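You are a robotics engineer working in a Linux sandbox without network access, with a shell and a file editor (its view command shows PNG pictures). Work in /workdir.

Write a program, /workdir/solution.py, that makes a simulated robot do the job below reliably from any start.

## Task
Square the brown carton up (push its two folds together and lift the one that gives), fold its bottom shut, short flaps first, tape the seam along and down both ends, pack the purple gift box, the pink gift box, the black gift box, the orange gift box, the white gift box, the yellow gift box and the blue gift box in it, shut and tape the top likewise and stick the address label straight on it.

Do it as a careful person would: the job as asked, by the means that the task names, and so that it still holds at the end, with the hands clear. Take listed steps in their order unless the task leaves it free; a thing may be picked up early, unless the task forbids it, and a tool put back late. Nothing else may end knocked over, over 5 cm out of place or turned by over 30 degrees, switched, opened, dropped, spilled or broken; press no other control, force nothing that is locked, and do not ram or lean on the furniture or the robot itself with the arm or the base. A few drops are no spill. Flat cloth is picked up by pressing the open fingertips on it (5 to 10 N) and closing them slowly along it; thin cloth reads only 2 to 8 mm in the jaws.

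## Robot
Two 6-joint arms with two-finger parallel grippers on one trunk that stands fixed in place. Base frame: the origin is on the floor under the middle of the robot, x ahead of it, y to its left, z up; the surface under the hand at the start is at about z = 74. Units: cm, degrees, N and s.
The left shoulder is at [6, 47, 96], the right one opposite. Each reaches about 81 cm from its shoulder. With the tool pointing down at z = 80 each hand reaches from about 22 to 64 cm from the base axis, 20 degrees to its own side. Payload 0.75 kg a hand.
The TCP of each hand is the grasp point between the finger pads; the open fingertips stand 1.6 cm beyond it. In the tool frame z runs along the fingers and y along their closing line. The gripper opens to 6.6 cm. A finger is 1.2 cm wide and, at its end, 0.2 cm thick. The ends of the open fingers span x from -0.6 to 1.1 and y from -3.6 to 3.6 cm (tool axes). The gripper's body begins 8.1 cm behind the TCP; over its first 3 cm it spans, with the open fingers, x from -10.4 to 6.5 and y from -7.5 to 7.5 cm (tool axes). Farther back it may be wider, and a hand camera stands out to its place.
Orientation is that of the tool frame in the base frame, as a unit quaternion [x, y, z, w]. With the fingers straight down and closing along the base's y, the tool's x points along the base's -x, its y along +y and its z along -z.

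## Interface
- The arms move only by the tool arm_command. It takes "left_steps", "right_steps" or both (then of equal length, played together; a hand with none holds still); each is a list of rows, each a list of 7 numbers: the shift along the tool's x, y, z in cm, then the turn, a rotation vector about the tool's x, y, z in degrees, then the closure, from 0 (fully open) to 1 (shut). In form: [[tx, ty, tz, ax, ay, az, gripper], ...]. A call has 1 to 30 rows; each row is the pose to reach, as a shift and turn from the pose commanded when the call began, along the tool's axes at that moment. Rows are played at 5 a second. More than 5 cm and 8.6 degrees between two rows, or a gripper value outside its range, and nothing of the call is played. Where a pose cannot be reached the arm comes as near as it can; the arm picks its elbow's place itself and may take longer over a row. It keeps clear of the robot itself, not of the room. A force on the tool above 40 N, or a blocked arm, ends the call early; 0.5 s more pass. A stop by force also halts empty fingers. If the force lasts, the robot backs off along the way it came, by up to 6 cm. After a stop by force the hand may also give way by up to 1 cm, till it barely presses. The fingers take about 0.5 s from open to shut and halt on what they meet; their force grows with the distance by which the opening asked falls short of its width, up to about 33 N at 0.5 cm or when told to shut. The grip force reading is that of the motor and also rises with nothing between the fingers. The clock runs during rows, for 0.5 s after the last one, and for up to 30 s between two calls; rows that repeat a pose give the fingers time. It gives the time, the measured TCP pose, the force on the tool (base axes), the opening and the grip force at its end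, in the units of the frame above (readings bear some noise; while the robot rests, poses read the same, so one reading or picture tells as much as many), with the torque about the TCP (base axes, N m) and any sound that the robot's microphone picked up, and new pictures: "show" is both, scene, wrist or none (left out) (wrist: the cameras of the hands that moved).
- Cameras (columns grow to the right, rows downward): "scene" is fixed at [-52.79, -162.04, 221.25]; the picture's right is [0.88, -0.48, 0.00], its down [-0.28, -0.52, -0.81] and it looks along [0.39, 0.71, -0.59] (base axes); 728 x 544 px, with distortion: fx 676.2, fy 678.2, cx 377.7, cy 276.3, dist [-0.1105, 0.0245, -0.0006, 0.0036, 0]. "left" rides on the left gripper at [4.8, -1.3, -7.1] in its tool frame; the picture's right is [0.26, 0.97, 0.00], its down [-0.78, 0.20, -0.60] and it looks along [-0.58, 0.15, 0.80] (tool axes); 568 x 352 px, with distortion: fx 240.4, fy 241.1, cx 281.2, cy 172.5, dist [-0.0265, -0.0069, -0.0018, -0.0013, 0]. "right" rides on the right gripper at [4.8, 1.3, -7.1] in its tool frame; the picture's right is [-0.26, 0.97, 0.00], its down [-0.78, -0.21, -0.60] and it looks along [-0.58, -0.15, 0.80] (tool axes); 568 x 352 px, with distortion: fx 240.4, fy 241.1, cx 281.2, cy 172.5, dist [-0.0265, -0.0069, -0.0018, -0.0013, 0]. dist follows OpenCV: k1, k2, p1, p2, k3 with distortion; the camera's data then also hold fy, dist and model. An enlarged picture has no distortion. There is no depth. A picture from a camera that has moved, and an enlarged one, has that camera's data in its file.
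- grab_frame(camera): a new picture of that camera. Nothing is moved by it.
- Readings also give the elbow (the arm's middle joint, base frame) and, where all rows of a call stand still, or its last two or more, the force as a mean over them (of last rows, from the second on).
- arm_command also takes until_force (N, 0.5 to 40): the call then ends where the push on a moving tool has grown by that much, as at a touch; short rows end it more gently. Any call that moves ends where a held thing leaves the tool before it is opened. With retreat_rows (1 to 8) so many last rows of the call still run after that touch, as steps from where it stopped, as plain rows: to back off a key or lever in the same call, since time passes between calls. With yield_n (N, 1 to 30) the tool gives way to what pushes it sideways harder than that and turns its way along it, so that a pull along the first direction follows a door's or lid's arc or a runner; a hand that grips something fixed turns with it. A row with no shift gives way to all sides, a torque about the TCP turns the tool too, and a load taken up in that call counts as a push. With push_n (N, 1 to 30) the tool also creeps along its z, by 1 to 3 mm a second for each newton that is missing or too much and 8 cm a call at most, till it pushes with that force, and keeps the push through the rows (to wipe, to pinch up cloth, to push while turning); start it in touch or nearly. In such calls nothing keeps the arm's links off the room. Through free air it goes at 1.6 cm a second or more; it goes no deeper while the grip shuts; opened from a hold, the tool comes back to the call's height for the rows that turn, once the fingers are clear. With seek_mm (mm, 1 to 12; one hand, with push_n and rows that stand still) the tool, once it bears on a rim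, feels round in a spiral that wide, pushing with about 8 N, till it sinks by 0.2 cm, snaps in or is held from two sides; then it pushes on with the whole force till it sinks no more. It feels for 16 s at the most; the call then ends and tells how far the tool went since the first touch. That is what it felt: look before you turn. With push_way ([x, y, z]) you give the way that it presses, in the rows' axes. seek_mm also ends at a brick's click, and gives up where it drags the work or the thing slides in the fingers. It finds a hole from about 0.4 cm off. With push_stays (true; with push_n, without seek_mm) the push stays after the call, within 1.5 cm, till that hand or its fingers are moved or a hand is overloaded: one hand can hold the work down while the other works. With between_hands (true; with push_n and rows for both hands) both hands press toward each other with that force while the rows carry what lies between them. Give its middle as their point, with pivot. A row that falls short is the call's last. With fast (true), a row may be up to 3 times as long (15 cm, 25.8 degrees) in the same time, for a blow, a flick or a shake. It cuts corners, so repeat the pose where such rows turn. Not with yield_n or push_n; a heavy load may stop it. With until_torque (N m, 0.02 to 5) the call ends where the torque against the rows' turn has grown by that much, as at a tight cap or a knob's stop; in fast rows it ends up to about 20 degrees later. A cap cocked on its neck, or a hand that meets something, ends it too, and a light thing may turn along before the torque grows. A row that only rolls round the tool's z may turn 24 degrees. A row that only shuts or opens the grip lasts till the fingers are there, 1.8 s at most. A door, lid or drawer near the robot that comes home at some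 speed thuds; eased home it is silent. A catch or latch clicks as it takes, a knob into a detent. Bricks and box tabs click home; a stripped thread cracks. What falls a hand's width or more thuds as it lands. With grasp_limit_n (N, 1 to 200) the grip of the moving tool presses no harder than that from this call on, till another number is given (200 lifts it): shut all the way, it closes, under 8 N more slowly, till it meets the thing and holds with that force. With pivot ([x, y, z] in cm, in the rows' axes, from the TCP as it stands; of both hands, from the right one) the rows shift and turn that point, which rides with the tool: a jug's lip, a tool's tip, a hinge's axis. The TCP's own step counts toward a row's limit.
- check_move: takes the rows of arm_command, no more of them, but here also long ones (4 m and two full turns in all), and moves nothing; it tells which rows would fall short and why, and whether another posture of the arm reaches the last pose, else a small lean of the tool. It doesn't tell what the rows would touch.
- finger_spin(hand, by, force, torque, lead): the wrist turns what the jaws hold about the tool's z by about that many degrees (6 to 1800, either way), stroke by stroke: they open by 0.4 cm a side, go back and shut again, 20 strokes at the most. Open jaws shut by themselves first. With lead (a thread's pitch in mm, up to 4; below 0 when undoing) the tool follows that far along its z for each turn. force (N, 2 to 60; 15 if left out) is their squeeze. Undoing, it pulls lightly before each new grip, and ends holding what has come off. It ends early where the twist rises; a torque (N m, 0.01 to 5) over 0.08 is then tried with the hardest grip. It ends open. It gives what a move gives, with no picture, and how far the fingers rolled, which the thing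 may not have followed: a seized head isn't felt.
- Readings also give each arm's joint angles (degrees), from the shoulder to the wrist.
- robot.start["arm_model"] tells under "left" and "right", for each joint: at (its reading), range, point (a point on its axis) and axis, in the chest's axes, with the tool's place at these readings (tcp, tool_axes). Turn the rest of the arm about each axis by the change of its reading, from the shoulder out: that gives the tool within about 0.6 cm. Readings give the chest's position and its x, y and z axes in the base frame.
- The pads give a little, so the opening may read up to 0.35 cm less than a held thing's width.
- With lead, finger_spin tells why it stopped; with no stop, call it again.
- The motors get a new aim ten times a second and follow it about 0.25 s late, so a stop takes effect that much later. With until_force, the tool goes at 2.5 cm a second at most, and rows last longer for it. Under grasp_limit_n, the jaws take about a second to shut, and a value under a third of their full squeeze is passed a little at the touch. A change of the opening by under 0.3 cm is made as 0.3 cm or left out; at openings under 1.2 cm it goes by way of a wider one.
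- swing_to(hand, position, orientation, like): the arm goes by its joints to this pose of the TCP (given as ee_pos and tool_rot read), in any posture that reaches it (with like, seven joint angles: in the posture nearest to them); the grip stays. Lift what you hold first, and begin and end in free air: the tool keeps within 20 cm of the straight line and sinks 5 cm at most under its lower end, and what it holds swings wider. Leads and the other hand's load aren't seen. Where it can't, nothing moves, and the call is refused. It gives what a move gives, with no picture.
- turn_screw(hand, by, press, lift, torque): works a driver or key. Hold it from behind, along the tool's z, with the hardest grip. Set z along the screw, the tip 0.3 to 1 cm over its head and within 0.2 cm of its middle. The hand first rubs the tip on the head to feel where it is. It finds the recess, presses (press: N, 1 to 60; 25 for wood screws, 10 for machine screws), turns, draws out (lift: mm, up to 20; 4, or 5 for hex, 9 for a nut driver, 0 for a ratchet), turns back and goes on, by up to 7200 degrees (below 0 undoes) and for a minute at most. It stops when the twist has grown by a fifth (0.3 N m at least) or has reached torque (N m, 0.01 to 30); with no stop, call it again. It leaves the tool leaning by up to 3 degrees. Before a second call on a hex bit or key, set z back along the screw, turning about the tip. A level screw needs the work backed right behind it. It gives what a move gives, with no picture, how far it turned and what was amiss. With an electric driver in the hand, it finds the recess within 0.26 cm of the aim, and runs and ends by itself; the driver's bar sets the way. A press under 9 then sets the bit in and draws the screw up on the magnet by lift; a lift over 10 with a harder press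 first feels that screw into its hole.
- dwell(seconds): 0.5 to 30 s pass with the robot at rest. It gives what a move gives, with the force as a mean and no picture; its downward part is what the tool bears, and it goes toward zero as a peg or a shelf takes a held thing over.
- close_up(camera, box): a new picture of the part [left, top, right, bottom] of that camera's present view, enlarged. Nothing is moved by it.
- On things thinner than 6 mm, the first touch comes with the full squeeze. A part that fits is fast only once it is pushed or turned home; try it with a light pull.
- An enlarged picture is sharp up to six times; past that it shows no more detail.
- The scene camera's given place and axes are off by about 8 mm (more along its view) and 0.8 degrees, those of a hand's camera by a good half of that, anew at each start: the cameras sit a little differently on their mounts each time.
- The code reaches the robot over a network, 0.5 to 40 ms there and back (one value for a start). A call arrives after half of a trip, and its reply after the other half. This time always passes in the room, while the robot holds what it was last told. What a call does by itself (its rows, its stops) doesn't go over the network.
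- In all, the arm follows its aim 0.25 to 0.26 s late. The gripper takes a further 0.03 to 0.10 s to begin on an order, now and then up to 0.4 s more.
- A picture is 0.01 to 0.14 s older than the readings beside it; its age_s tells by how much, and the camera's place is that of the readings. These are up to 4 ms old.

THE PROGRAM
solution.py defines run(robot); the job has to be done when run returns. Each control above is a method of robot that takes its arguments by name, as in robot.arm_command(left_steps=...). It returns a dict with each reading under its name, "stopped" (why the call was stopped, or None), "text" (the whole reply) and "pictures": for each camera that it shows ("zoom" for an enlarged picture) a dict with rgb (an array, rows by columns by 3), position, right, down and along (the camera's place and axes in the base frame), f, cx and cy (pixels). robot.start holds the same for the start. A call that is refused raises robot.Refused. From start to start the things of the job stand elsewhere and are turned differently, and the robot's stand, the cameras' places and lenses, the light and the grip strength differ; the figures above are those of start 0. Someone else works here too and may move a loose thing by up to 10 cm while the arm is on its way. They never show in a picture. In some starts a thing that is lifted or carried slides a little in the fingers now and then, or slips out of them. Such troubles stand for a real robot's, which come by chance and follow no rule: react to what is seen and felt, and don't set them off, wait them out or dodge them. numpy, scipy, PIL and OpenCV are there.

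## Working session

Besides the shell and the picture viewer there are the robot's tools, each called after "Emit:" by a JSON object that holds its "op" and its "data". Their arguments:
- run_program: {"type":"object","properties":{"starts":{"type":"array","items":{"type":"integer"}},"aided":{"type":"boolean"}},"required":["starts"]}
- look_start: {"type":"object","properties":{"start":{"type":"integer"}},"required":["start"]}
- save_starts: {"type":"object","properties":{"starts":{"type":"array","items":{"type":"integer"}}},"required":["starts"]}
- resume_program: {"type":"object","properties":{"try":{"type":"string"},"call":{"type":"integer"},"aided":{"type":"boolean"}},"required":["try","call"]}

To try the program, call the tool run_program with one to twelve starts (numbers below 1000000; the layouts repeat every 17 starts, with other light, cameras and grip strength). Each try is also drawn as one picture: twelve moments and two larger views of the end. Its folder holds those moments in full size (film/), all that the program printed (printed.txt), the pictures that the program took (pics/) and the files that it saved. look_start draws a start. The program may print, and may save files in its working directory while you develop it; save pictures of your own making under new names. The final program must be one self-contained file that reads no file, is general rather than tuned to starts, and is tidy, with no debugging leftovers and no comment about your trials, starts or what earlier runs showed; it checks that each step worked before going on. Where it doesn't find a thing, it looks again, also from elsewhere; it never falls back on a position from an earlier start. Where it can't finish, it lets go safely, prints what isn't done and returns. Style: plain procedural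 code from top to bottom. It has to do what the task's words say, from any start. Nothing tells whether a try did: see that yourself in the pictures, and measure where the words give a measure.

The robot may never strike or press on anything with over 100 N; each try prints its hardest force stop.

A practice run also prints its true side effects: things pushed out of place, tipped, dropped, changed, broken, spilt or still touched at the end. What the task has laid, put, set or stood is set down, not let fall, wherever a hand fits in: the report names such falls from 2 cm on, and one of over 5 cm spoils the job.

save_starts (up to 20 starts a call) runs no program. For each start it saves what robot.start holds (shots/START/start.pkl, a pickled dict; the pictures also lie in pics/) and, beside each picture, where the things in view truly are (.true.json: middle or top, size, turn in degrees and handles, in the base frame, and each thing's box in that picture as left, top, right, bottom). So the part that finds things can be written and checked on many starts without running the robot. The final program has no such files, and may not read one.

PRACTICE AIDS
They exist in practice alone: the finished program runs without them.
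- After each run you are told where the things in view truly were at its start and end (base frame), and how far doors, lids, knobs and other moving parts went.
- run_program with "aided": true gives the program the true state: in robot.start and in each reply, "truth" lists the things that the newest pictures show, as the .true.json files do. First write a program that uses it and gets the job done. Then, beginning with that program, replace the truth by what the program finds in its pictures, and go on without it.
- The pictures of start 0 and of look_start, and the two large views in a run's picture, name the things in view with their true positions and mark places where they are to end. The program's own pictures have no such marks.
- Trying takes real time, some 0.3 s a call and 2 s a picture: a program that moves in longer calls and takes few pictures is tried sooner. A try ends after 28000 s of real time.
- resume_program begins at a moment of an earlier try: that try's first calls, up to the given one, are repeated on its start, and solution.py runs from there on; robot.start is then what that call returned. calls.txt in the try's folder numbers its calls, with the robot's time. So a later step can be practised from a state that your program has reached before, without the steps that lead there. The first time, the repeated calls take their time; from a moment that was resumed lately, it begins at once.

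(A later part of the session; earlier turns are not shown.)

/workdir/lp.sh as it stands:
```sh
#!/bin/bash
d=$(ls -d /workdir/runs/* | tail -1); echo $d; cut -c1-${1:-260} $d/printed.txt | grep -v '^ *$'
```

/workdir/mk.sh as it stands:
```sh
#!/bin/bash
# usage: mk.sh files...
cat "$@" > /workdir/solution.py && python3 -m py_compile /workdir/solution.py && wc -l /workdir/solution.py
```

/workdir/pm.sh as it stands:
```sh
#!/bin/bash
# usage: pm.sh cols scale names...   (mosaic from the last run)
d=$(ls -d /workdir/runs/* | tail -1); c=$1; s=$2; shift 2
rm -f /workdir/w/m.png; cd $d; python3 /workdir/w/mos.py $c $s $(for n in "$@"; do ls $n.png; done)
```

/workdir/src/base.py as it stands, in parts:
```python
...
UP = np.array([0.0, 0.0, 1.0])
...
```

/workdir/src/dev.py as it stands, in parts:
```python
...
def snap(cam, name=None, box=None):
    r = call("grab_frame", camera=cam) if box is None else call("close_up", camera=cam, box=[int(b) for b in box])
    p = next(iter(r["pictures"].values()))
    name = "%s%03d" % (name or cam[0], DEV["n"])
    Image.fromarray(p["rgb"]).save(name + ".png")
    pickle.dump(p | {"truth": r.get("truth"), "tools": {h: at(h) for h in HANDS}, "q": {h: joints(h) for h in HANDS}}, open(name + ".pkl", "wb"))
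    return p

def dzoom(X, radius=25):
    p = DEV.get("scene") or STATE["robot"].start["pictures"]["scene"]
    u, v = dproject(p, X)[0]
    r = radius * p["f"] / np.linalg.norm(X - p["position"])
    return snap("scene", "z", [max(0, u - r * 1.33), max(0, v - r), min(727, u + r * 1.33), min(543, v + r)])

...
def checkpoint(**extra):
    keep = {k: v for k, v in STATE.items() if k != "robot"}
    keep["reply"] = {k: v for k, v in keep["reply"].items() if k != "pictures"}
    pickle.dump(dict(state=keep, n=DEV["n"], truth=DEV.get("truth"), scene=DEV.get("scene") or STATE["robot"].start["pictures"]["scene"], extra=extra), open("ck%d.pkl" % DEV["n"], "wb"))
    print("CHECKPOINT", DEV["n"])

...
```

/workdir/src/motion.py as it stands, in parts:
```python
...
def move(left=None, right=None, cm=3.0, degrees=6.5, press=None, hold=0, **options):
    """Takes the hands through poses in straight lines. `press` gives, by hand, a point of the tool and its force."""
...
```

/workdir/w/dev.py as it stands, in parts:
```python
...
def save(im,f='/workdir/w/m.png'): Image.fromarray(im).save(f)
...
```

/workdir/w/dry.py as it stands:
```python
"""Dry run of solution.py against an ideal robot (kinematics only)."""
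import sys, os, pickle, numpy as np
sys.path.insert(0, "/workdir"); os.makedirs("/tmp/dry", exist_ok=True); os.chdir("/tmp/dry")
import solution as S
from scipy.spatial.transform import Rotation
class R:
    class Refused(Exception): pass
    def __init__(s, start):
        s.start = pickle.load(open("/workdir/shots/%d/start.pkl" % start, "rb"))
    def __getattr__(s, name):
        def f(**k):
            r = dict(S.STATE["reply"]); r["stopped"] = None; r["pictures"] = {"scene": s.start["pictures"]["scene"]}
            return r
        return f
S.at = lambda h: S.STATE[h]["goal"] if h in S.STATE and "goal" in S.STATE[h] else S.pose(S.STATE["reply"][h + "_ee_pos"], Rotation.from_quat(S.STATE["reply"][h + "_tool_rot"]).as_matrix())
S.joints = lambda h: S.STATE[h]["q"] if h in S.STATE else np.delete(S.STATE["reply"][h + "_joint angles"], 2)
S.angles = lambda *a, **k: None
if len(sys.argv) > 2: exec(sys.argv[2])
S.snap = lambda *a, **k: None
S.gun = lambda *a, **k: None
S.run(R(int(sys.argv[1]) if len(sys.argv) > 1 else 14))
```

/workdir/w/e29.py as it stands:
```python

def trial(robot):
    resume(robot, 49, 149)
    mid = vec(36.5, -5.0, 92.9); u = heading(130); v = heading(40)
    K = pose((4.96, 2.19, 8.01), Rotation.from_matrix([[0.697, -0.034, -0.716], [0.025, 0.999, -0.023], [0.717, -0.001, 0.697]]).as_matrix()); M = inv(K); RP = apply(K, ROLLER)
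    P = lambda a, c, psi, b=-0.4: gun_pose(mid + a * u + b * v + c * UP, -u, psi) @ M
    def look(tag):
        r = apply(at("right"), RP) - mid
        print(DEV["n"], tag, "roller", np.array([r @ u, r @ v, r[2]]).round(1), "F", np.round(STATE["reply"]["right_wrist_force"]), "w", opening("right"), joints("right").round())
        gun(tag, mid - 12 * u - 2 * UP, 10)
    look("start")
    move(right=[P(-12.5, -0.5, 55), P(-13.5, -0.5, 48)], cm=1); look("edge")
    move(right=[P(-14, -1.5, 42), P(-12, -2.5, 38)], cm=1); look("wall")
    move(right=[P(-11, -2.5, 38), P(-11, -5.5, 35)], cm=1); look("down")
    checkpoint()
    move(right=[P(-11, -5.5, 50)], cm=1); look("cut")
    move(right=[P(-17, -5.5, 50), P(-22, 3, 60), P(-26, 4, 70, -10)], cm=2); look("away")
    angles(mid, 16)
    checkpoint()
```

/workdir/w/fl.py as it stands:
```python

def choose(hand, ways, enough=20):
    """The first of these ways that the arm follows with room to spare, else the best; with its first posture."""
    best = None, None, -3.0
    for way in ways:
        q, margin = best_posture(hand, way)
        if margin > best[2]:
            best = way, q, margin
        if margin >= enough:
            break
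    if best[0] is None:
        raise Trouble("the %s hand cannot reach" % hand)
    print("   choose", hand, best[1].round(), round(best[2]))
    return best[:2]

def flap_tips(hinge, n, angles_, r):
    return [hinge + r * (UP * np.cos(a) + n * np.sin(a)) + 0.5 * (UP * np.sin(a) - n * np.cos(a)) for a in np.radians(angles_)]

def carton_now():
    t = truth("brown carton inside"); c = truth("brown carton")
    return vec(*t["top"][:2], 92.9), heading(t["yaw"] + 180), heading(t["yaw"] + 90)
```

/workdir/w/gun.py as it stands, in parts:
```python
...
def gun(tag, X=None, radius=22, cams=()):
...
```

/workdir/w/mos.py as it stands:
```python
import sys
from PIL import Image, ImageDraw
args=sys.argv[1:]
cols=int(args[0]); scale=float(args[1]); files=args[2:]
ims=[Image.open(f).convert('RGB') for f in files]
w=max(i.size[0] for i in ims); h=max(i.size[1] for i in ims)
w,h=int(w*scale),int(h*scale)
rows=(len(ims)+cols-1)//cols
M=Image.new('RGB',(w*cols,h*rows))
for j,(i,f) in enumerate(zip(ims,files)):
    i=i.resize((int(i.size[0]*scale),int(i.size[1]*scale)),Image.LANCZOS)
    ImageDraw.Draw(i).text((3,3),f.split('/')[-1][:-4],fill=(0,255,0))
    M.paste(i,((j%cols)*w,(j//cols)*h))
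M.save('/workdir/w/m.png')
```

Emit:
{"op": "resume_program", "data": {"try": "049_start14", "call": 149, "aided": true}}

```text
start 14: the program ran to its end; ended at 213 s after 12 calls; force stops 0; side effects: order carton back bottom is still touched; order gun is still touched; picture: runs/050_start14/film.png
truly, at the start (base frame, cm): brown carton middle [45.9, 2.7, 74.2], turned -89.0 degrees; purple gift box middle [57.8, 40.5, 75.9], turned -136.0 degrees; brown carton inside top [41.4, 2.6, 82.8], turned -89.0 degrees; pink gift box middle [43.4, 30.6, 75.9], turned -79.0 degrees; black gift box middle [35.3, 38.9, 75.9], turned 1.0 degrees; orange gift box middle [43.5, 44.0, 75.9], turned 94.0 degrees; white gift box middle [33.1, -46.1, 75.9], turned 173.0 degrees; yellow gift box middle [46.2, -47.7, 75.9], turned 86.0 degrees; blue gift box middle [57.9, -45.5, 75.9], turned 121.0 degrees; address label middle [62.5, 25.3, 81.5], turned -79.0 degrees; brown carton left bottom flap middle [36.9, 6.1, 74.9], turned to 0.0 degrees (shut 90.0, open 0.0); brown carton back bottom flap middle [36.8, -14.4, 75.2], turned to 0.0 degrees (shut 90.0, open 0.0); brown carton left wall middle [45.9, 6.2, 74.9], turned to 2.0 degrees (shut 90.0, open 0.0); brown carton right bottom flap middle [37.2, -17.9, 74.5], turned to -0.0 degrees (shut 90.0, open 0.0); brown carton front bottom flap middle [36.5, 2.5, 74.2], turned to 0.0 degrees (shut 90.0, open 0.0); brown carton back wall middle [46.2, -14.3, 75.2], turned to 178.0 degrees (shut 90.0, open 0.0)
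truly, at the end (base frame, cm): brown carton middle [29.9, -10.5, 87.6], turned -51.0 degrees; purple gift box middle [57.8, 40.5, 75.9], turned -136.0 degrees; brown carton inside top [36.6, -5.0, 92.1], turned -51.0 degrees; pink gift box middle [43.4, 30.6, 75.9], turned -79.0 degrees; black gift box middle [35.3, 38.9, 75.9], turned 1.0 degrees; orange gift box middle [43.5, 44.0, 75.9], turned 94.0 degrees; white gift box middle [33.1, -46.1, 75.9], turned 173.0 degrees; yellow gift box middle [46.2, -47.7, 75.9], turned 86.0 degrees; blue gift box middle [57.6, -46.4, 75.9], turned 121.0 degrees; address label middle [62.5, 25.3, 81.5], turned -79.0 degrees; brown carton back bottom flap middle [40.4, -2.7, 92.7], turned to 90.3 degrees (shut 90.0, open 0.0); brown carton back wall middle [43.8, 0.0, 87.6], turned to 92.3 degrees (shut 90.0, open 0.0); brown carton right bottom flap middle [42.0, -11.2, 92.3], turned to 90.0 degrees (shut 90.0, open 0.0); brown carton left bottom flap middle [31.7, 0.7, 92.3], turned to 90.0 degrees (shut 90.0, open 0.0); brown carton front bottom flap middle [33.3, -7.7, 92.7], turned to 90.3 degrees (shut 90.0, open 0.0); red tape gun middle [45.4, -31.8, 111.1], turned 143.0 degrees
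truly, parts that move: brown carton left bottom flap turns from 90 (shut) to 0 (open) degrees: 0 at the start, 0 to 90 on the way, 90 at the end; brown carton back bottom flap turns from 90 (shut) to 0 (open) degrees: 0 at the start, 0 to 90.3 on the way, 90.3 at the end; brown carton left wall turns from 90 (shut) to 0 (open) degrees: 2 at the start, 2 to 2 on the way, 2 at the end; brown carton right bottom flap turns from 90 (shut) to 0 (open) degrees: -0 at the start, -0 to 90.2 on the way, 90 at the end; brown carton front bottom flap turns from 90 (shut) to 0 (open) degrees: 0 at the start, 0 to 90.3 on the way, 90.3 at the end; brown carton back wall turns from 90 (shut) to 0 (open) degrees: 178 at the start, 92.3 to 178 on the way, 92.3 at the end; brown carton right wall turns from 90 (shut) to 0 (open) degrees: 87.7 at the start, 87.7 to 87.7 on the way, 87.7 at the end; brown carton right top flap turns from 90 (shut) to 0 (open) degrees: -1.1 at the start, -1.1 to -1.1 on the way, -1.1 at the end
entre [48.9, -19.9, 105.4] handle [54.6, -26.9, 108.5] in tool [5.3 2.5 8. ] [-1.2 -0.2  1.5] droop 135 w 2.27
155 down roller [-9.9  0.9 -2.2] F [ 2. -0.  7.] w 2.51 [  1.  19.  90.  73.  73. -39.]
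    down 156 None tilt 90 yaw 128.0 centre [48.9, -19.5, 103.4] handle [54.7, -26.9, 104.9] in tool [4.9 3.4 7.7] [-1.2 -0.3  1.4] droop 134 w 2.51
CHECKPOINT 156
157 cut roller [-9.4  1.  -2. ] F [ 6. -1.  8.] w 2.62 [  9.   7.  93.  62.  62. -35.]
    cut 158 None tilt 90 yaw 128.0 centre [46.0, -16.3, 105.9] handle [51.5, -23.2, 109.5] in tool [4.9 3.7 7.5] [-1.3 -0.3  1.4] droop 135 w 2.62
159 away roller [-25.8  -9.3   4.2] F [7. 0. 0.] w 2.19 [ -4.  -2.  78.  43.  80. -36.]
    away 160 None tilt 94 yaw 143.0 centre [45.4, -31.7, 111.1] handle [48.9, -34.8, 119.4] in tool [6.1 1.7 8.1] [-0.9 -0.   1.9] droop 139 w 2.19
    161 C ([29.9, -10.5, 87.6], -51.0, 90); bB 90; bW 92; fB 90; i ([36.6, -5.0, 92.1], -51.0, None); lB 90; rB 90; g ([45.4, -31.8, 111.1], 143.0, 94)
CHECKPOINT 161
```

```bash
cd /workdir && ./lp.sh 200; ./pm.sh 3 0.6 'z*'
```

```text
/workdir/runs/050_start14
149 start roller [-9.2  0.6  1.1] F [-5. -1.  0.] w 2.19 [ 18.   1.  87.  44.  59. -21.]
    start 150 None tilt 89 yaw 128.0 centre [44.2, -14.2, 108.6] handle [48.3, -19.5, 115.4] in tool [5.2 2.3 8. ] [-1.2 -0.1  1.5] droop 134 w 2.19
151 edge roller [-12.4   0.4   1. ] F [-7. -0. -3.] w 2.19 [  5.  11.  82.  59.  71. -30.]
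    edge 152 None tilt 90 yaw 129.0 centre [48.1, -19.2, 107.4] handle [53.2, -25.3, 112.6] in tool [5.4 2.2 8.1] [-1.1 -0.1  1.6] droop 135 w 2.19
153 wall roller [-10.9   0.6   0.2] F [ 2. -1.  4.] w 2.27 [  1.  16.  86.  69.  74. -35.]
    wall 154 None tilt 90 yaw 129.0 centre [48.9, -19.9, 105.4] handle [54.6, -26.9, 108.5] in tool [5.3 2.5 8. ] [-1.2 -0.2  1.5] droop 135 w 2.27
155 down roller [-9.9  0.9 -2.2] F [ 2. -0.  7.] w 2.51 [  1.  19.  90.  73.  73. -39.]
    down 156 None tilt 90 yaw 128.0 centre [48.9, -19.5, 103.4] handle [54.7, -26.9, 104.9] in tool [4.9 3.4 7.7] [-1.2 -0.3  1.4] droop 134 w 2.51
CHECKPOINT 156
157 cut roller [-9.4  1.  -2. ] F [ 6. -1.  8.] w 2.62 [  9.   7.  93.  62.  62. -35.]
    cut 158 None tilt 90 yaw 128.0 centre [46.0, -16.3, 105.9] handle [51.5, -23.2, 109.5] in tool [4.9 3.7 7.5] [-1.3 -0.3  1.4] droop 135 w 2.62
159 away roller [-25.8  -9.3   4.2] F [7. 0. 0.] w 2.19 [ -4.  -2.  78.  43.  80. -36.]
    away 160 None tilt 94 yaw 143.0 centre [45.4, -31.7, 111.1] handle [48.9, -34.8, 119.4] in tool [6.1 1.7 8.1] [-0.9 -0.   1.9] droop 139 w 2.19
    161 C ([29.9, -10.5, 87.6], -51.0, 90); bB 90; bW 92; fB 90; i ([36.6, -5.0, 92.1], -51.0, None); lB 90; rB 90; g ([45.4, -31.8, 111.1], 143.0, 94)
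CHECKPOINT 161
```

View /workdir/w/m.png

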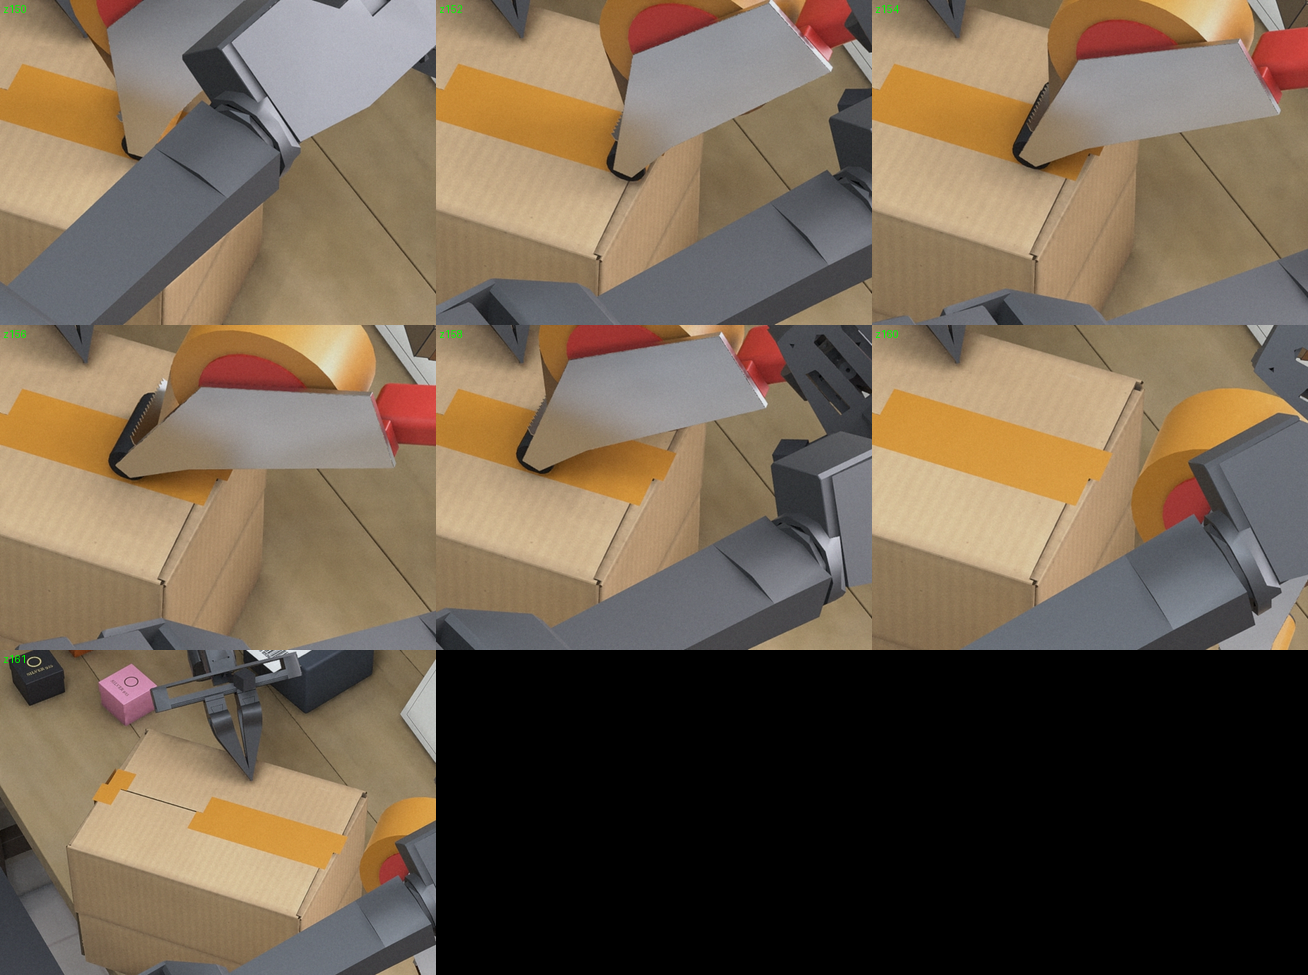

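```bash
cd /workdir && python3 - <<'EOF'
s=open('w/e29.py').read()
a=s.index('    look("start")')
s=s[:a]+'''    move(right=[P(-12.5, -0.5, 55), P(-15.5, 0, 48), P(-17, 0, 42)], cm=1); look("edge"); snap("right")
    move(right=[P(-17, -2, 38), P(-14, -2.5, 35)], cm=1); look("wall"); snap("right")
    move(right=[P(-13, -2.5, 35), P(-13, -5.5, 33)], cm=1); look("down")
    checkpoint()
    move(right=[P(-12, -5.5, 33), P(-12, -7, 33)], cm=1); look("more")
    move(right=[P(-19, -5.5, 40), P(-22, 3, 60), P(-26, 4, 70, -15)], cm=2); look("away")
    checkpoint()
'''
open('w/e29.py','w').write(s)
EOF
./mk.sh src/base.py src/motion.py src/dev.py w/fl.py w/gun.py w/e29.py && python3 w/dry.py 2>&1 | cut -c1-200 | tail -8
```

```text
444 /workdir/solution.py
150 edge roller [-17.   -0.4  -0. ] F [-5. -1.  0.] w 2.19 [ -2.  20.  74.  61.  79. -32.]
151 wall roller [-14.   -0.4  -2.5] F [-5. -1.  0.] w 2.19 [ -2.  22.  82.  68.  77. -37.]
152 down roller [-13.   -0.4  -5.5] F [-5. -1.  0.] w 2.19 [ -2.  24.  87.  70.  76. -43.]
CHECKPOINT 152
153 more roller [-12.   -0.4  -7. ] F [-5. -1.  0.] w 2.19 [ -1.  24.  90.  72.  74. -46.]
154 away roller [-26. -15.   4.] F [-5. -1.  0.] w 2.19 [-10.  -9.  86.  44.  84. -41.]
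CHECKPOINT 154
                                                                                                                                                                                                        
```

Emit:
{"op": "resume_program", "data": {"try": "049_start14", "call": 149, "aided": true}}

```text
start 14: the program ran to its end; ended at 214 s after 12 calls; force stops 0; side effects: order carton back bottom is still touched; order gun is still touched; picture: runs/051_start14/film.png
truly, at the start (base frame, cm): brown carton middle [45.9, 2.7, 74.2], turned -89.0 degrees; purple gift box middle [57.8, 40.5, 75.9], turned -136.0 degrees; brown carton inside top [41.4, 2.6, 82.8], turned -89.0 degrees; pink gift box middle [43.4, 30.6, 75.9], turned -79.0 degrees; black gift box middle [35.3, 38.9, 75.9], turned 1.0 degrees; orange gift box middle [43.5, 44.0, 75.9], turned 94.0 degrees; white gift box middle [33.1, -46.1, 75.9], turned 173.0 degrees; yellow gift box middle [46.2, -47.7, 75.9], turned 86.0 degrees; blue gift box middle [57.9, -45.5, 75.9], turned 121.0 degrees; address label middle [62.5, 25.3, 81.5], turned -79.0 degrees; brown carton left bottom flap middle [36.9, 6.1, 74.9], turned to 0.0 degrees (shut 90.0, open 0.0); brown carton back bottom flap middle [36.8, -14.4, 75.2], turned to 0.0 degrees (shut 90.0, open 0.0); brown carton left wall middle [45.9, 6.2, 74.9], turned to 2.0 degrees (shut 90.0, open 0.0); brown carton right bottom flap middle [37.2, -17.9, 74.5], turned to -0.0 degrees (shut 90.0, open 0.0); brown carton front bottom flap middle [36.5, 2.5, 74.2], turned to 0.0 degrees (shut 90.0, open 0.0); brown carton back wall middle [46.2, -14.3, 75.2], turned to 178.0 degrees (shut 90.0, open 0.0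)
truly, at the end (base frame, cm): brown carton middle [29.9, -10.5, 87.6], turned -51.0 degrees; purple gift box middle [57.8, 40.5, 75.9], turned -136.0 degrees; brown carton inside top [36.6, -5.0, 92.1], turned -51.0 degrees; pink gift box middle [43.4, 30.6, 75.9], turned -79.0 degrees; black gift box middle [35.3, 38.9, 75.9], turned 1.0 degrees; orange gift box middle [43.5, 44.0, 75.9], turned 94.0 degrees; white gift box middle [33.1, -46.1, 75.9], turned 173.0 degrees; yellow gift box middle [46.2, -47.7, 75.9], turned 86.0 degrees; blue gift box middle [57.6, -46.4, 75.9], turned 121.0 degrees; address label middle [62.5, 25.3, 81.5], turned -79.0 degrees; brown carton back bottom flap middle [40.4, -2.7, 92.7], turned to 90.3 degrees (shut 90.0, open 0.0); brown carton back wall middle [43.8, 0.0, 87.6], turned to 92.3 degrees (shut 90.0, open 0.0); brown carton right bottom flap middle [42.0, -11.2, 92.3], turned to 90.0 degrees (shut 90.0, open 0.0); brown carton left bottom flap middle [31.7, 0.8, 92.3], turned to 90.0 degrees (shut 90.0, open 0.0); brown carton front bottom flap middle [33.3, -7.7, 92.7], turned to 90.2 degrees (shut 90.0, open 0.0); red tape gun middle [41.9, -34.9, 111.4], turned 136.0 degrees
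truly, parts that move: brown carton left bottom flap turns from 90 (shut) to 0 (open) degrees: 0 at the start, 0 to 90 on the way, 90 at the end; brown carton back bottom flap turns from 90 (shut) to 0 (open) degrees: 0 at the start, 0 to 90.3 on the way, 90.3 at the end; brown carton left wall turns from 90 (shut) to 0 (open) degrees: 2 at the start, 2 to 2 on the way, 2 at the end; brown carton right bottom flap turns from 90 (shut) to 0 (open) degrees: -0 at the start, -0 to 90 on the way, 90 at the end; brown carton front bottom flap turns from 90 (shut) to 0 (open) degrees: 0 at the start, 0 to 90.3 on the way, 90.2 at the end; brown carton back wall turns from 90 (shut) to 0 (open) degrees: 178 at the start, 92.3 to 178 on the way, 92.3 at the end; brown carton right wall turns from 90 (shut) to 0 (open) degrees: 87.7 at the start, 87.7 to 87.7 on the way, 87.7 at the end
oop 135 w 2.16
153 wall roller [-13.9  -0.1  -2.3] F [ 9. -2. -4.] w 2.16 [ -2.  22.  82.  68.  77. -38.]
    wall 154 None tilt 91 yaw 131.0 centre [50.7, -22.5, 102.1] handle [56.3, -29.0, 106.1] in tool [5.5 1.7 8.3] [-1.1 -0.1  1.7] droop 135 w 2.16
156 down roller [-13.3   0.   -5.3] F [-1.  0. -2.] w 2.21 [ -2.  24.  87.  71.  76. -44.]
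    down 157 None tilt 91 yaw 130.0 centre [50.6, -22.3, 98.5] handle [56.0, -28.9, 102.7] in tool [5.5 1.3 8.4] [-1.  -0.1  1.6] droop 134 w 2.21
CHECKPOINT 157
158 more roller [-12.4  -0.1  -6.8] F [ 3. -1. -1.] w 2.27 [ -1.  24.  90.  72.  74. -46.]
    more 159 None tilt 91 yaw 128.0 centre [50.3, -21.7, 96.6] handle [55.4, -28.3, 101.2] in tool [5.4 0.8 8.6] [-1.  -0.2  1.6] droop 132 w 2.27
160 away roller [-25.7 -14.5   4.1] F [ 5. -0. -1.] w 2.19 [-10.  -8.  86.  45.  84. -41.]
    away 161 None tilt 92 yaw 136.0 centre [41.9, -34.9, 111.4] handle [45.0, -38.2, 119.7] in tool [5.6 1.5 8.1] [-1.1 -0.   1.6] droop 136 w 2.19
CHECKPOINT 161
```

```bash
cd /workdir && ./lp.sh 200; ./pm.sh 3 0.6 'z*' 'r*'
```

```text
/workdir/runs/051_start14
150 edge roller [-16.9   0.    0.3] F [-8.  0. -6.] w 2.16 [ -2.  20.  74.  62.  79. -32.]
    edge 151 None tilt 90 yaw 130.0 centre [51.6, -23.6, 105.7] handle [56.8, -29.7, 110.9] in tool [5.5 1.7 8.3] [-1.1 -0.1  1.6] droop 135 w 2.16
153 wall roller [-13.9  -0.1  -2.3] F [ 9. -2. -4.] w 2.16 [ -2.  22.  82.  68.  77. -38.]
    wall 154 None tilt 91 yaw 131.0 centre [50.7, -22.5, 102.1] handle [56.3, -29.0, 106.1] in tool [5.5 1.7 8.3] [-1.1 -0.1  1.7] droop 135 w 2.16
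156 down roller [-13.3   0.   -5.3] F [-1.  0. -2.] w 2.21 [ -2.  24.  87.  71.  76. -44.]
    down 157 None tilt 91 yaw 130.0 centre [50.6, -22.3, 98.5] handle [56.0, -28.9, 102.7] in tool [5.5 1.3 8.4] [-1.  -0.1  1.6] droop 134 w 2.21
CHECKPOINT 157
158 more roller [-12.4  -0.1  -6.8] F [ 3. -1. -1.] w 2.27 [ -1.  24.  90.  72.  74. -46.]
    more 159 None tilt 91 yaw 128.0 centre [50.3, -21.7, 96.6] handle [55.4, -28.3, 101.2] in tool [5.4 0.8 8.6] [-1.  -0.2  1.6] droop 132 w 2.27
160 away roller [-25.7 -14.5   4.1] F [ 5. -0. -1.] w 2.19 [-10.  -8.  86.  45.  84. -41.]
    away 161 None tilt 92 yaw 136.0 centre [41.9, -34.9, 111.4] handle [45.0, -38.2, 119.7] in tool [5.6 1.5 8.1] [-1.1 -0.   1.6] droop 136 w 2.19
CHECKPOINT 161
```

View /workdir/w/m.png

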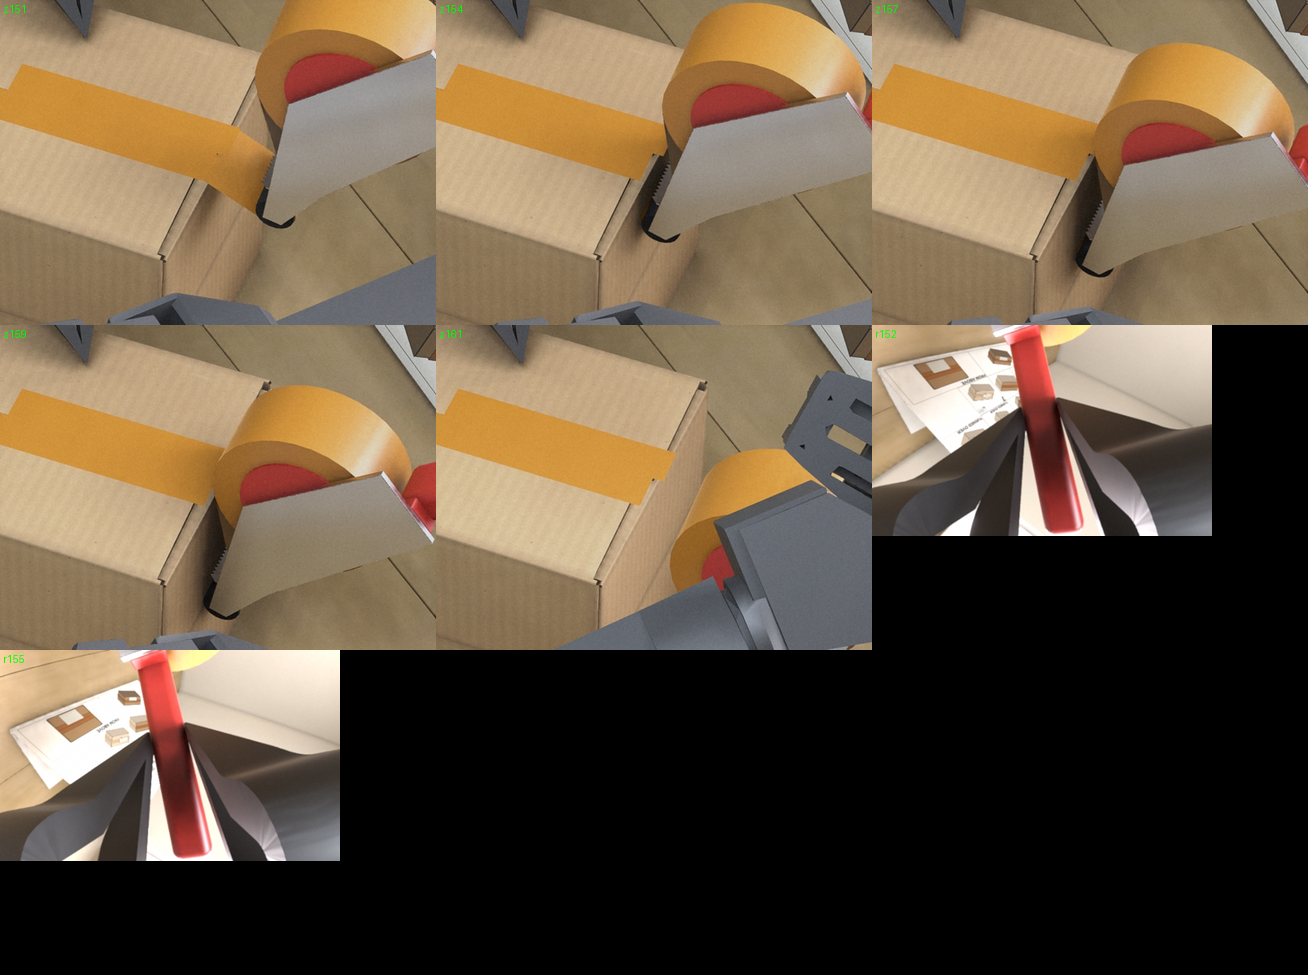

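```bash
cd /workdir && python3 - <<'EOF'
from PIL import Image
ims=[Image.open('runs/051_start14/%s.png'%n) for n in ('z151','z154','z157')]
print(ims[0].size)
W=Image.new('RGB',(1500,600))
for i,im in enumerate(ims):
    W.paste(im.crop((270,150,570,510)).resize((500,600),Image.LANCZOS),(i*500,0))
W.save('w/m.png')
EOF
```

```text
(728, 543)
```

View /workdir/w/m.png

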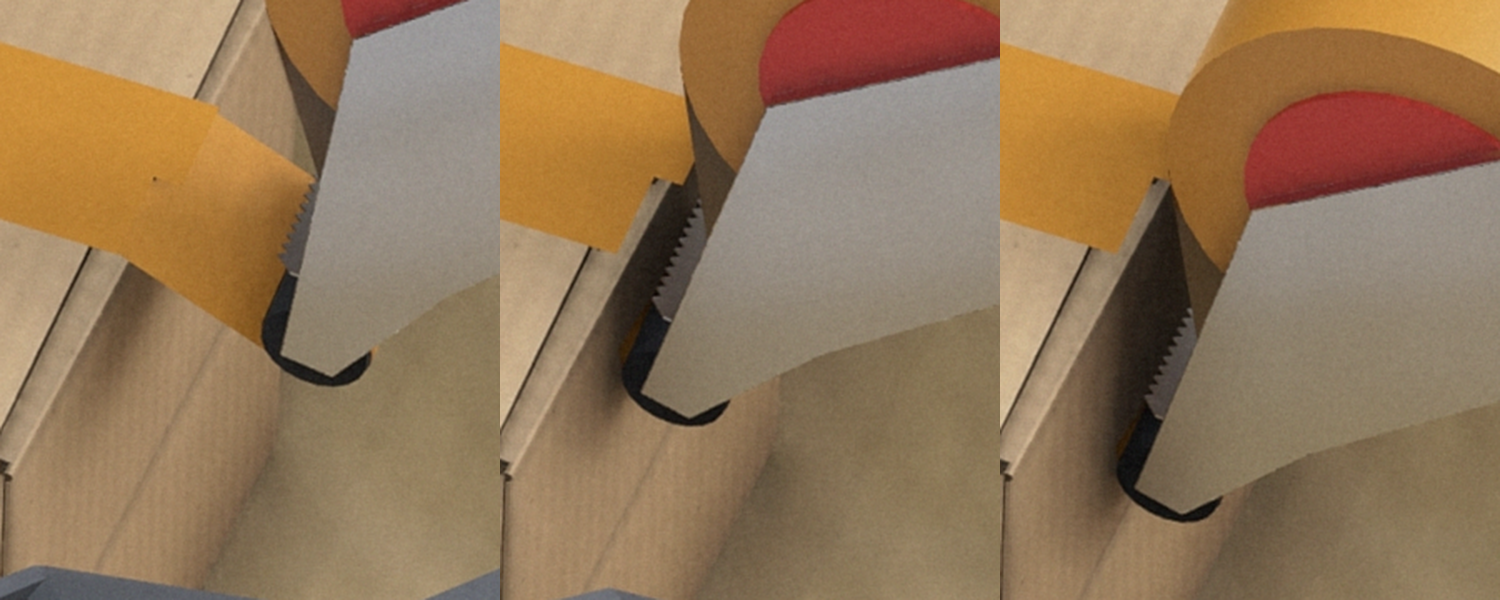

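```bash
cd /workdir && python3 - <<'EOF'
s=open('w/e29.py').read()
a=s.index('    move(right=[P(-12.5, -0.5, 55)')
s=s[:a].replace('gun(tag, mid - 12 * u - 2 * UP, 10)','dzoom(mid - 13 * u - 2 * UP, 7)')+'''    move(right=[P(-12, -0.5, 50), P(-12, -0.5, 25)], cm=1); look("flat")
    checkpoint()
    for a, c, psi in ((-15, 0, 20), (-15, -1.5, 15), (-14, -2, 15), (-12.5, -2, 15), (-12, -3.5, 15), (-12, -5.5, 15), (-12, -5.5, 35), (-12, -5.5, 50), (-15, -5.5, 50), (-19, -3, 50)):
        move(right=P(a, c, psi), cm=0.7, degrees=4); look("%s %s %s" % (a, c, psi))
    checkpoint()
'''
open('w/e30.py','w').write(s)
EOF
./mk.sh src/base.py src/motion.py src/dev.py w/fl.py w/gun.py w/e30.py && python3 w/dry.py 14 'S.dzoom=lambda *a,**k:None' 2>&1 | cut -c1-200 | tail -14
```

```text
442 /workdir/solution.py
150 flat roller [-12.   -0.4  -0.5] F [-5. -1.  0.] w 2.19 [ -4.  26.  82.  74.  81. -36.]
CHECKPOINT 150
151 -15 0 20 roller [-15.   -0.4  -0. ] F [-5. -1.  0.] w 2.19 [ -7.  33.  74.  76.  87. -33.]
152 -15 -1.5 15 roller [-15.   -0.4  -1.5] F [-5. -1.  0.] w 2.19 [ -8.  39.  74.  79.  89. -35.]
153 -14 -2 15 roller [-14.   -0.4  -2. ] F [-5. -1.  0.] w 2.19 [ -7.  38.  77.  79.  88. -37.]
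154 -12.5 -2 15 roller [-12.5  -0.4  -2. ] F [-5. -1.  0.] w 2.19 [ -6.  36.  81.  80.  86. -39.]
155 -12 -3.5 15 roller [-12.   -0.4  -3.5] F [-5. -1.  0.] w 2.19 [ -6.  36.  83.  80.  85. -41.]
156 -12 -5.5 15 roller [-12.   -0.4  -5.5] F [-5. -1.  0.] w 2.19 [ -6.  38.  83.  80.  85. -44.]
157 -12 -5.5 35 roller [-12.   -0.4  -5.5] F [-5. -1.  0.] w 2.19 [  0.  21.  89.  70.  73. -43.]
158 -12 -5.5 50 roller [-12.   -0.4  -5.5] F [-5. -1.  0.] w 2.19 [  8.   9.  93.  59.  63. -39.]
159 -15 -5.5 50 roller [-15.   -0.4  -5.5] F [-5. -1.  0.] w 2.19 [  4.  13.  88.  58.  66. -39.]
160 -19 -3 50 roller [-19.   -0.4  -3. ] F [-5. -1.  0.] w 2.19 [  0.  17.  78.  56.  74. -36.]
CHECKPOINT 160
                                                                                                                                                                                                        
```

Emit:
{"op": "resume_program", "data": {"try": "049_start14", "call": 149, "aided": true}}

```text
start 14: the program ran to its end; ended at 224 s after 22 calls; force stops 0; side effects: order carton back bottom is still touched; order gun is still touched; picture: runs/052_start14/film.png
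truly, at the start (base frame, cm): brown carton middle [45.9, 2.7, 74.2], turned -89.0 degrees; purple gift box middle [57.8, 40.5, 75.9], turned -136.0 degrees; brown carton inside top [41.4, 2.6, 82.8], turned -89.0 degrees; pink gift box middle [43.4, 30.6, 75.9], turned -79.0 degrees; black gift box middle [35.3, 38.9, 75.9], turned 1.0 degrees; orange gift box middle [43.5, 44.0, 75.9], turned 94.0 degrees; white gift box middle [33.1, -46.1, 75.9], turned 173.0 degrees; yellow gift box middle [46.2, -47.7, 75.9], turned 86.0 degrees; blue gift box middle [57.9, -45.5, 75.9], turned 121.0 degrees; address label middle [62.5, 25.3, 81.5], turned -79.0 degrees; brown carton left bottom flap middle [36.9, 6.1, 74.9], turned to 0.0 degrees (shut 90.0, open 0.0); brown carton back bottom flap middle [36.8, -14.4, 75.2], turned to 0.0 degrees (shut 90.0, open 0.0); brown carton left wall middle [45.9, 6.2, 74.9], turned to 2.0 degrees (shut 90.0, open 0.0); brown carton right bottom flap middle [37.2, -17.9, 74.5], turned to -0.0 degrees (shut 90.0, open 0.0); brown carton front bottom flap middle [36.5, 2.5, 74.2], turned to 0.0 degrees (shut 90.0, open 0.0); brown carton back wall middle [46.2, -14.3, 75.2], turned to 178.0 degrees (shut 90.0, open 0.0)
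truly, at the end (base frame, cm): brown carton middle [29.9, -10.5, 87.6], turned -51.0 degrees; purple gift box middle [57.8, 40.5, 75.9], turned -136.0 degrees; brown carton inside top [36.6, -5.0, 92.1], turned -51.0 degrees; pink gift box middle [43.4, 30.6, 75.9], turned -79.0 degrees; black gift box middle [35.3, 38.9, 75.9], turned 1.0 degrees; orange gift box middle [43.5, 44.0, 75.9], turned 94.0 degrees; white gift box middle [33.1, -46.1, 75.9], turned 173.0 degrees; yellow gift box middle [46.2, -47.7, 75.9], turned 86.0 degrees; blue gift box middle [57.6, -46.4, 75.9], turned 121.0 degrees; address label middle [62.5, 25.3, 81.5], turned -79.0 degrees; brown carton back bottom flap middle [40.4, -2.7, 92.7], turned to 90.3 degrees (shut 90.0, open 0.0); brown carton back wall middle [43.8, 0.0, 87.6], turned to 92.3 degrees (shut 90.0, open 0.0); brown carton right bottom flap middle [41.9, -11.2, 92.3], turned to 90.0 degrees (shut 90.0, open 0.0); brown carton left bottom flap middle [31.7, 0.8, 92.3], turned to 90.0 degrees (shut 90.0, open 0.0); brown carton front bottom flap middle [33.3, -7.7, 92.7], turned to 90.2 degrees (shut 90.0, open 0.0); red tape gun middle [52.4, -23.9, 103.2], turned 127.0 degrees
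truly, parts that move: brown carton left bottom flap turns from 90 (shut) to 0 (open) degrees: 0 at the start, 0 to 90 on the way, 90 at the end; brown carton back bottom flap turns from 90 (shut) to 0 (open) degrees: 0 at the start, 0 to 90.3 on the way, 90.3 at the end; brown carton left wall turns from 90 (shut) to 0 (open) degrees: 2 at the start, 2 to 2 on the way, 2 at the end; brown carton right bottom flap turns from 90 (shut) to 0 (open) degrees: -0 at the start, -0 to 90 on the way, 90 at the end; brown carton front bottom flap turns from 90 (shut) to 0 (open) degrees: 0 at the start, 0 to 90.3 on the way, 90.2 at the end; brown carton back wall turns from 90 (shut) to 0 (open) degrees: 178 at the start, 92.3 to 178 on the way, 92.3 at the end; brown carton right wall turns from 90 (shut) to 0 (open) degrees: 87.7 at the start, 87.7 to 87.7 on the way, 87.7 at the end
HECKPOINT 151
152 -15 0 20 roller [-14.9   0.    0.5] F [-8.  1. -5.] w 2.16 [ -7.  34.  74.  77.  87. -34.]
154 -15 -1.5 15 roller [-15.   -0.2  -1.1] F [-8.  1. -4.] w 2.16 [ -8.  39.  74.  80.  89. -36.]
156 -14 -2 15 roller [-14.2  -0.2  -1.6] F [11. -4. -6.] w 2.19 [ -8.  38.  76.  80.  88. -37.]
158 -12.5 -2 15 roller [-13.1  -0.1  -1.8] F [11. -4. -5.] w 2.3 [ -7.  36.  80.  81.  86. -39.]
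160 -12 -3.5 15 roller [-12.9   0.1  -3. ] F [ 3. -4. -1.] w 2.32 [ -7.  36.  82.  81.  86. -42.]
162 -12 -5.5 15 roller [-12.9   0.2  -5.1] F [ 3. -4. -1.] w 2.32 [ -7.  38.  83.  82.  85. -45.]
164 -12 -5.5 35 roller [-11.8   0.1  -5. ] F [ 9. -1. -5.] w 2.35 [ -0.  21.  89.  71.  74. -44.]
166 -12 -5.5 50 roller [-12.6   0.3  -5.1] F [ 9. -3. -2.] w 2.32 [  7.  10.  92.  60.  63. -40.]
168 -15 -5.5 50 roller [-14.7   0.2  -5. ] F [-8.  0. -6.] w 2.3 [  4.  13.  88.  60.  66. -40.]
170 -19 -3 50 roller [-18.6   0.1  -2.5] F [-8.  1. -6.] w 2.3 [  0.  17.  78.  58.  74. -36.]
CHECKPOINT 171
```

```bash
cd /workdir && ./pm.sh 4 0.5 'z*'
```

```text
(no output)
```

View /workdir/w/m.png

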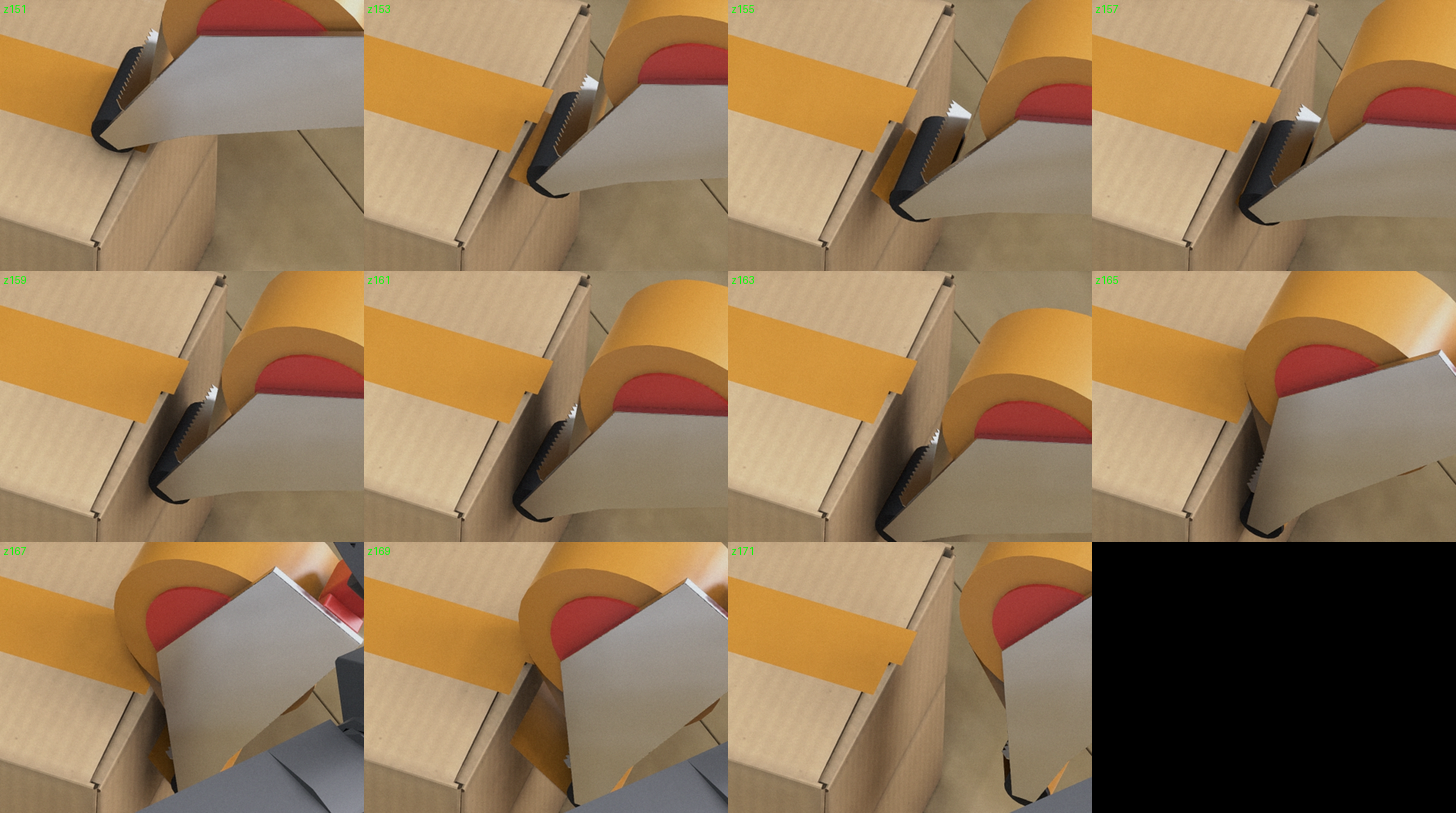

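```bash
cd /workdir && python3 - <<'EOF'
s=open('w/e30.py').read()
a=s.index('    move(right=[P(-12, -0.5, 50)')
s=s[:a]+'''    for a, c, psi in ((-13, -0.3, 50), (-15, 0, 45), (-15, -1.5, 45), (-14, -2, 44), (-12.5, -2, 43), (-12.3, -3.5, 43), (-12.3, -5.5, 43), (-12.3, -7, 43), (-15, -7, 43), (-15, -7, 33), (-20, -5, 45)):
        move(right=P(a, c, psi), cm=0.7, degrees=4); look("%s %s %s" % (a, c, psi))
    checkpoint()
'''
open('w/e30.py','w').write(s)
EOF
./mk.sh src/base.py src/motion.py src/dev.py w/fl.py w/gun.py w/e30.py
```

```text
440 /workdir/solution.py
```

Emit:
{"op": "resume_program", "data": {"try": "049_start14", "call": 149, "aided": true}}

```text
start 14: the program ran to its end; ended at 219 s after 22 calls; force stops 0; side effects: order carton back bottom is still touched; order gun is still touched; picture: runs/053_start14/film.png
truly, at the start (base frame, cm): brown carton middle [45.9, 2.7, 74.2], turned -89.0 degrees; purple gift box middle [57.8, 40.5, 75.9], turned -136.0 degrees; brown carton inside top [41.4, 2.6, 82.8], turned -89.0 degrees; pink gift box middle [43.4, 30.6, 75.9], turned -79.0 degrees; black gift box middle [35.3, 38.9, 75.9], turned 1.0 degrees; orange gift box middle [43.5, 44.0, 75.9], turned 94.0 degrees; white gift box middle [33.1, -46.1, 75.9], turned 173.0 degrees; yellow gift box middle [46.2, -47.7, 75.9], turned 86.0 degrees; blue gift box middle [57.9, -45.5, 75.9], turned 121.0 degrees; address label middle [62.5, 25.3, 81.5], turned -79.0 degrees; brown carton left bottom flap middle [36.9, 6.1, 74.9], turned to 0.0 degrees (shut 90.0, open 0.0); brown carton back bottom flap middle [36.8, -14.4, 75.2], turned to 0.0 degrees (shut 90.0, open 0.0); brown carton left wall middle [45.9,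 6.2, 74.9], turned to 2.0 degrees (shut 90.0, open 0.0); brown carton right bottom flap middle [37.2, -17.9, 74.5], turned to -0.0 degrees (shut 90.0, open 0.0); brown carton front bottom flap middle [36.5, 2.5, 74.2], turned to 0.0 degrees (shut 90.0, open 0.0); brown carton back wall middle [46.2, -14.3, 75.2], turned to 178.0 degrees (shut 90.0, open 0.0)
truly, at the end (base frame, cm): brown carton middle [29.9, -10.5, 87.6], turned -51.0 degrees; purple gift box middle [57.8, 40.5, 75.9], turned -136.0 degrees; brown carton inside top [36.6, -5.0, 92.1], turned -51.0 degrees; pink gift box middle [43.4, 30.6, 75.9], turned -79.0 degrees; black gift box middle [35.3, 38.9, 75.9], turned 1.0 degrees; orange gift box middle [43.5, 44.0, 75.9], turned 94.0 degrees; white gift box middle [33.1, -46.1, 75.9], turned 173.0 degrees; yellow gift box middle [46.2, -47.7, 75.9], turned 86.0 degrees; blue gift box middle [57.6, -46.4, 75.9], turned 121.0 degrees; address label middle [62.5, 25.3, 81.5], turned -79.0 degrees; brown carton back bottom flap middle [40.4, -2.7, 92.7], turned to 90.3 degrees (shut 90.0, open 0.0); brown carton back wall middle [43.8, 0.0, 87.6], turned to 92.3 degrees (shut 90.0, open 0.0); brown carton right bottom flap middle [42.0, -11.2, 92.3], turned to 90.0 degrees (shut 90.0, open 0.0); brown carton left bottom flap middle [31.7, 0.8, 92.3], turned to 90.0 degrees (shut 90.0, open 0.0); brown carton front bottom flap middle [33.3, -7.7, 92.7], turned to 90.2 degrees (shut 90.0, open 0.0); red tape gun middle [53.6, -25.4, 100.6], turned 128.0 degrees
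truly, parts that move: brown carton left bottom flap turns from 90 (shut) to 0 (open) degrees: 0 at the start, 0 to 90 on the way, 90 at the end; brown carton back bottom flap turns from 90 (shut) to 0 (open) degrees: 0 at the start, 0 to 90.3 on the way, 90.3 at the end; brown carton left wall turns from 90 (shut) to 0 (open) degrees: 2 at the start, 2 to 2 on the way, 2 at the end; brown carton right bottom flap turns from 90 (shut) to 0 (open) degrees: -0 at the start, -0 to 90 on the way, 90 at the end; brown carton front bottom flap turns from 90 (shut) to 0 (open) degrees: 0 at the start, 0 to 90.3 on the way, 90.2 at the end; brown carton back wall turns from 90 (shut) to 0 (open) degrees: 178 at the start, 92.3 to 178 on the way, 92.3 at the end; brown carton right wall turns from 90 (shut) to 0 (open) degrees: 87.7 at the start, 87.7 to 87.7 on the way, 87.7 at the end
 69. -29.]
152 -15 0 45 roller [-14.8   0.    0.4] F [-7.  0. -7.] w 2.16 [  2.  15.  78.  60.  75. -32.]
154 -15 -1.5 45 roller [-14.8  -0.   -1. ] F [ 2. -0. -1.] w 2.16 [  2.  15.  80.  61.  74. -35.]
156 -14 -2 44 roller [-13.8  -0.   -1.8] F [10. -0. -2.] w 2.16 [  2.  15.  83.  62.  72. -36.]
158 -12.5 -2 43 roller [-13.    0.1  -2. ] F [10. -1. -2.] w 2.21 [  3.  14.  86.  63.  71. -37.]
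160 -12.3 -3.5 43 roller [-12.7   0.1  -3.2] F [ 1. -2. -1.] w 2.24 [  3.  14.  88.  64.  70. -39.]
162 -12.3 -5.5 43 roller [-12.6   0.1  -5.2] F [ 2. -3. -2.] w 2.24 [  3.  15.  90.  65.  68. -42.]
164 -12.3 -7 43 roller [-13.    0.5  -6.3] F [ 4. -4.  2.] w 2.24 [  3.  16.  92.  66.  67. -45.]
166 -15 -7 43 roller [-14.8   0.1  -6.5] F [-8.  0. -6.] w 2.24 [  1.  19.  88.  65.  70. -44.]
168 -15 -7 33 roller [-14.9  -0.1  -6.6] F [-7.  1. -4.] w 2.24 [ -4.  27.  84.  71.  77. -45.]
170 -20 -5 45 roller [-19.7   0.1  -4.7] F [ 1. -0. -7.] w 2.24 [ -3.  23.  76.  62.  76. -40.]
CHECKPOINT 171
```

```bash
cd /workdir && ./pm.sh 4 0.5 'z*'
```

```text
(no output)
```

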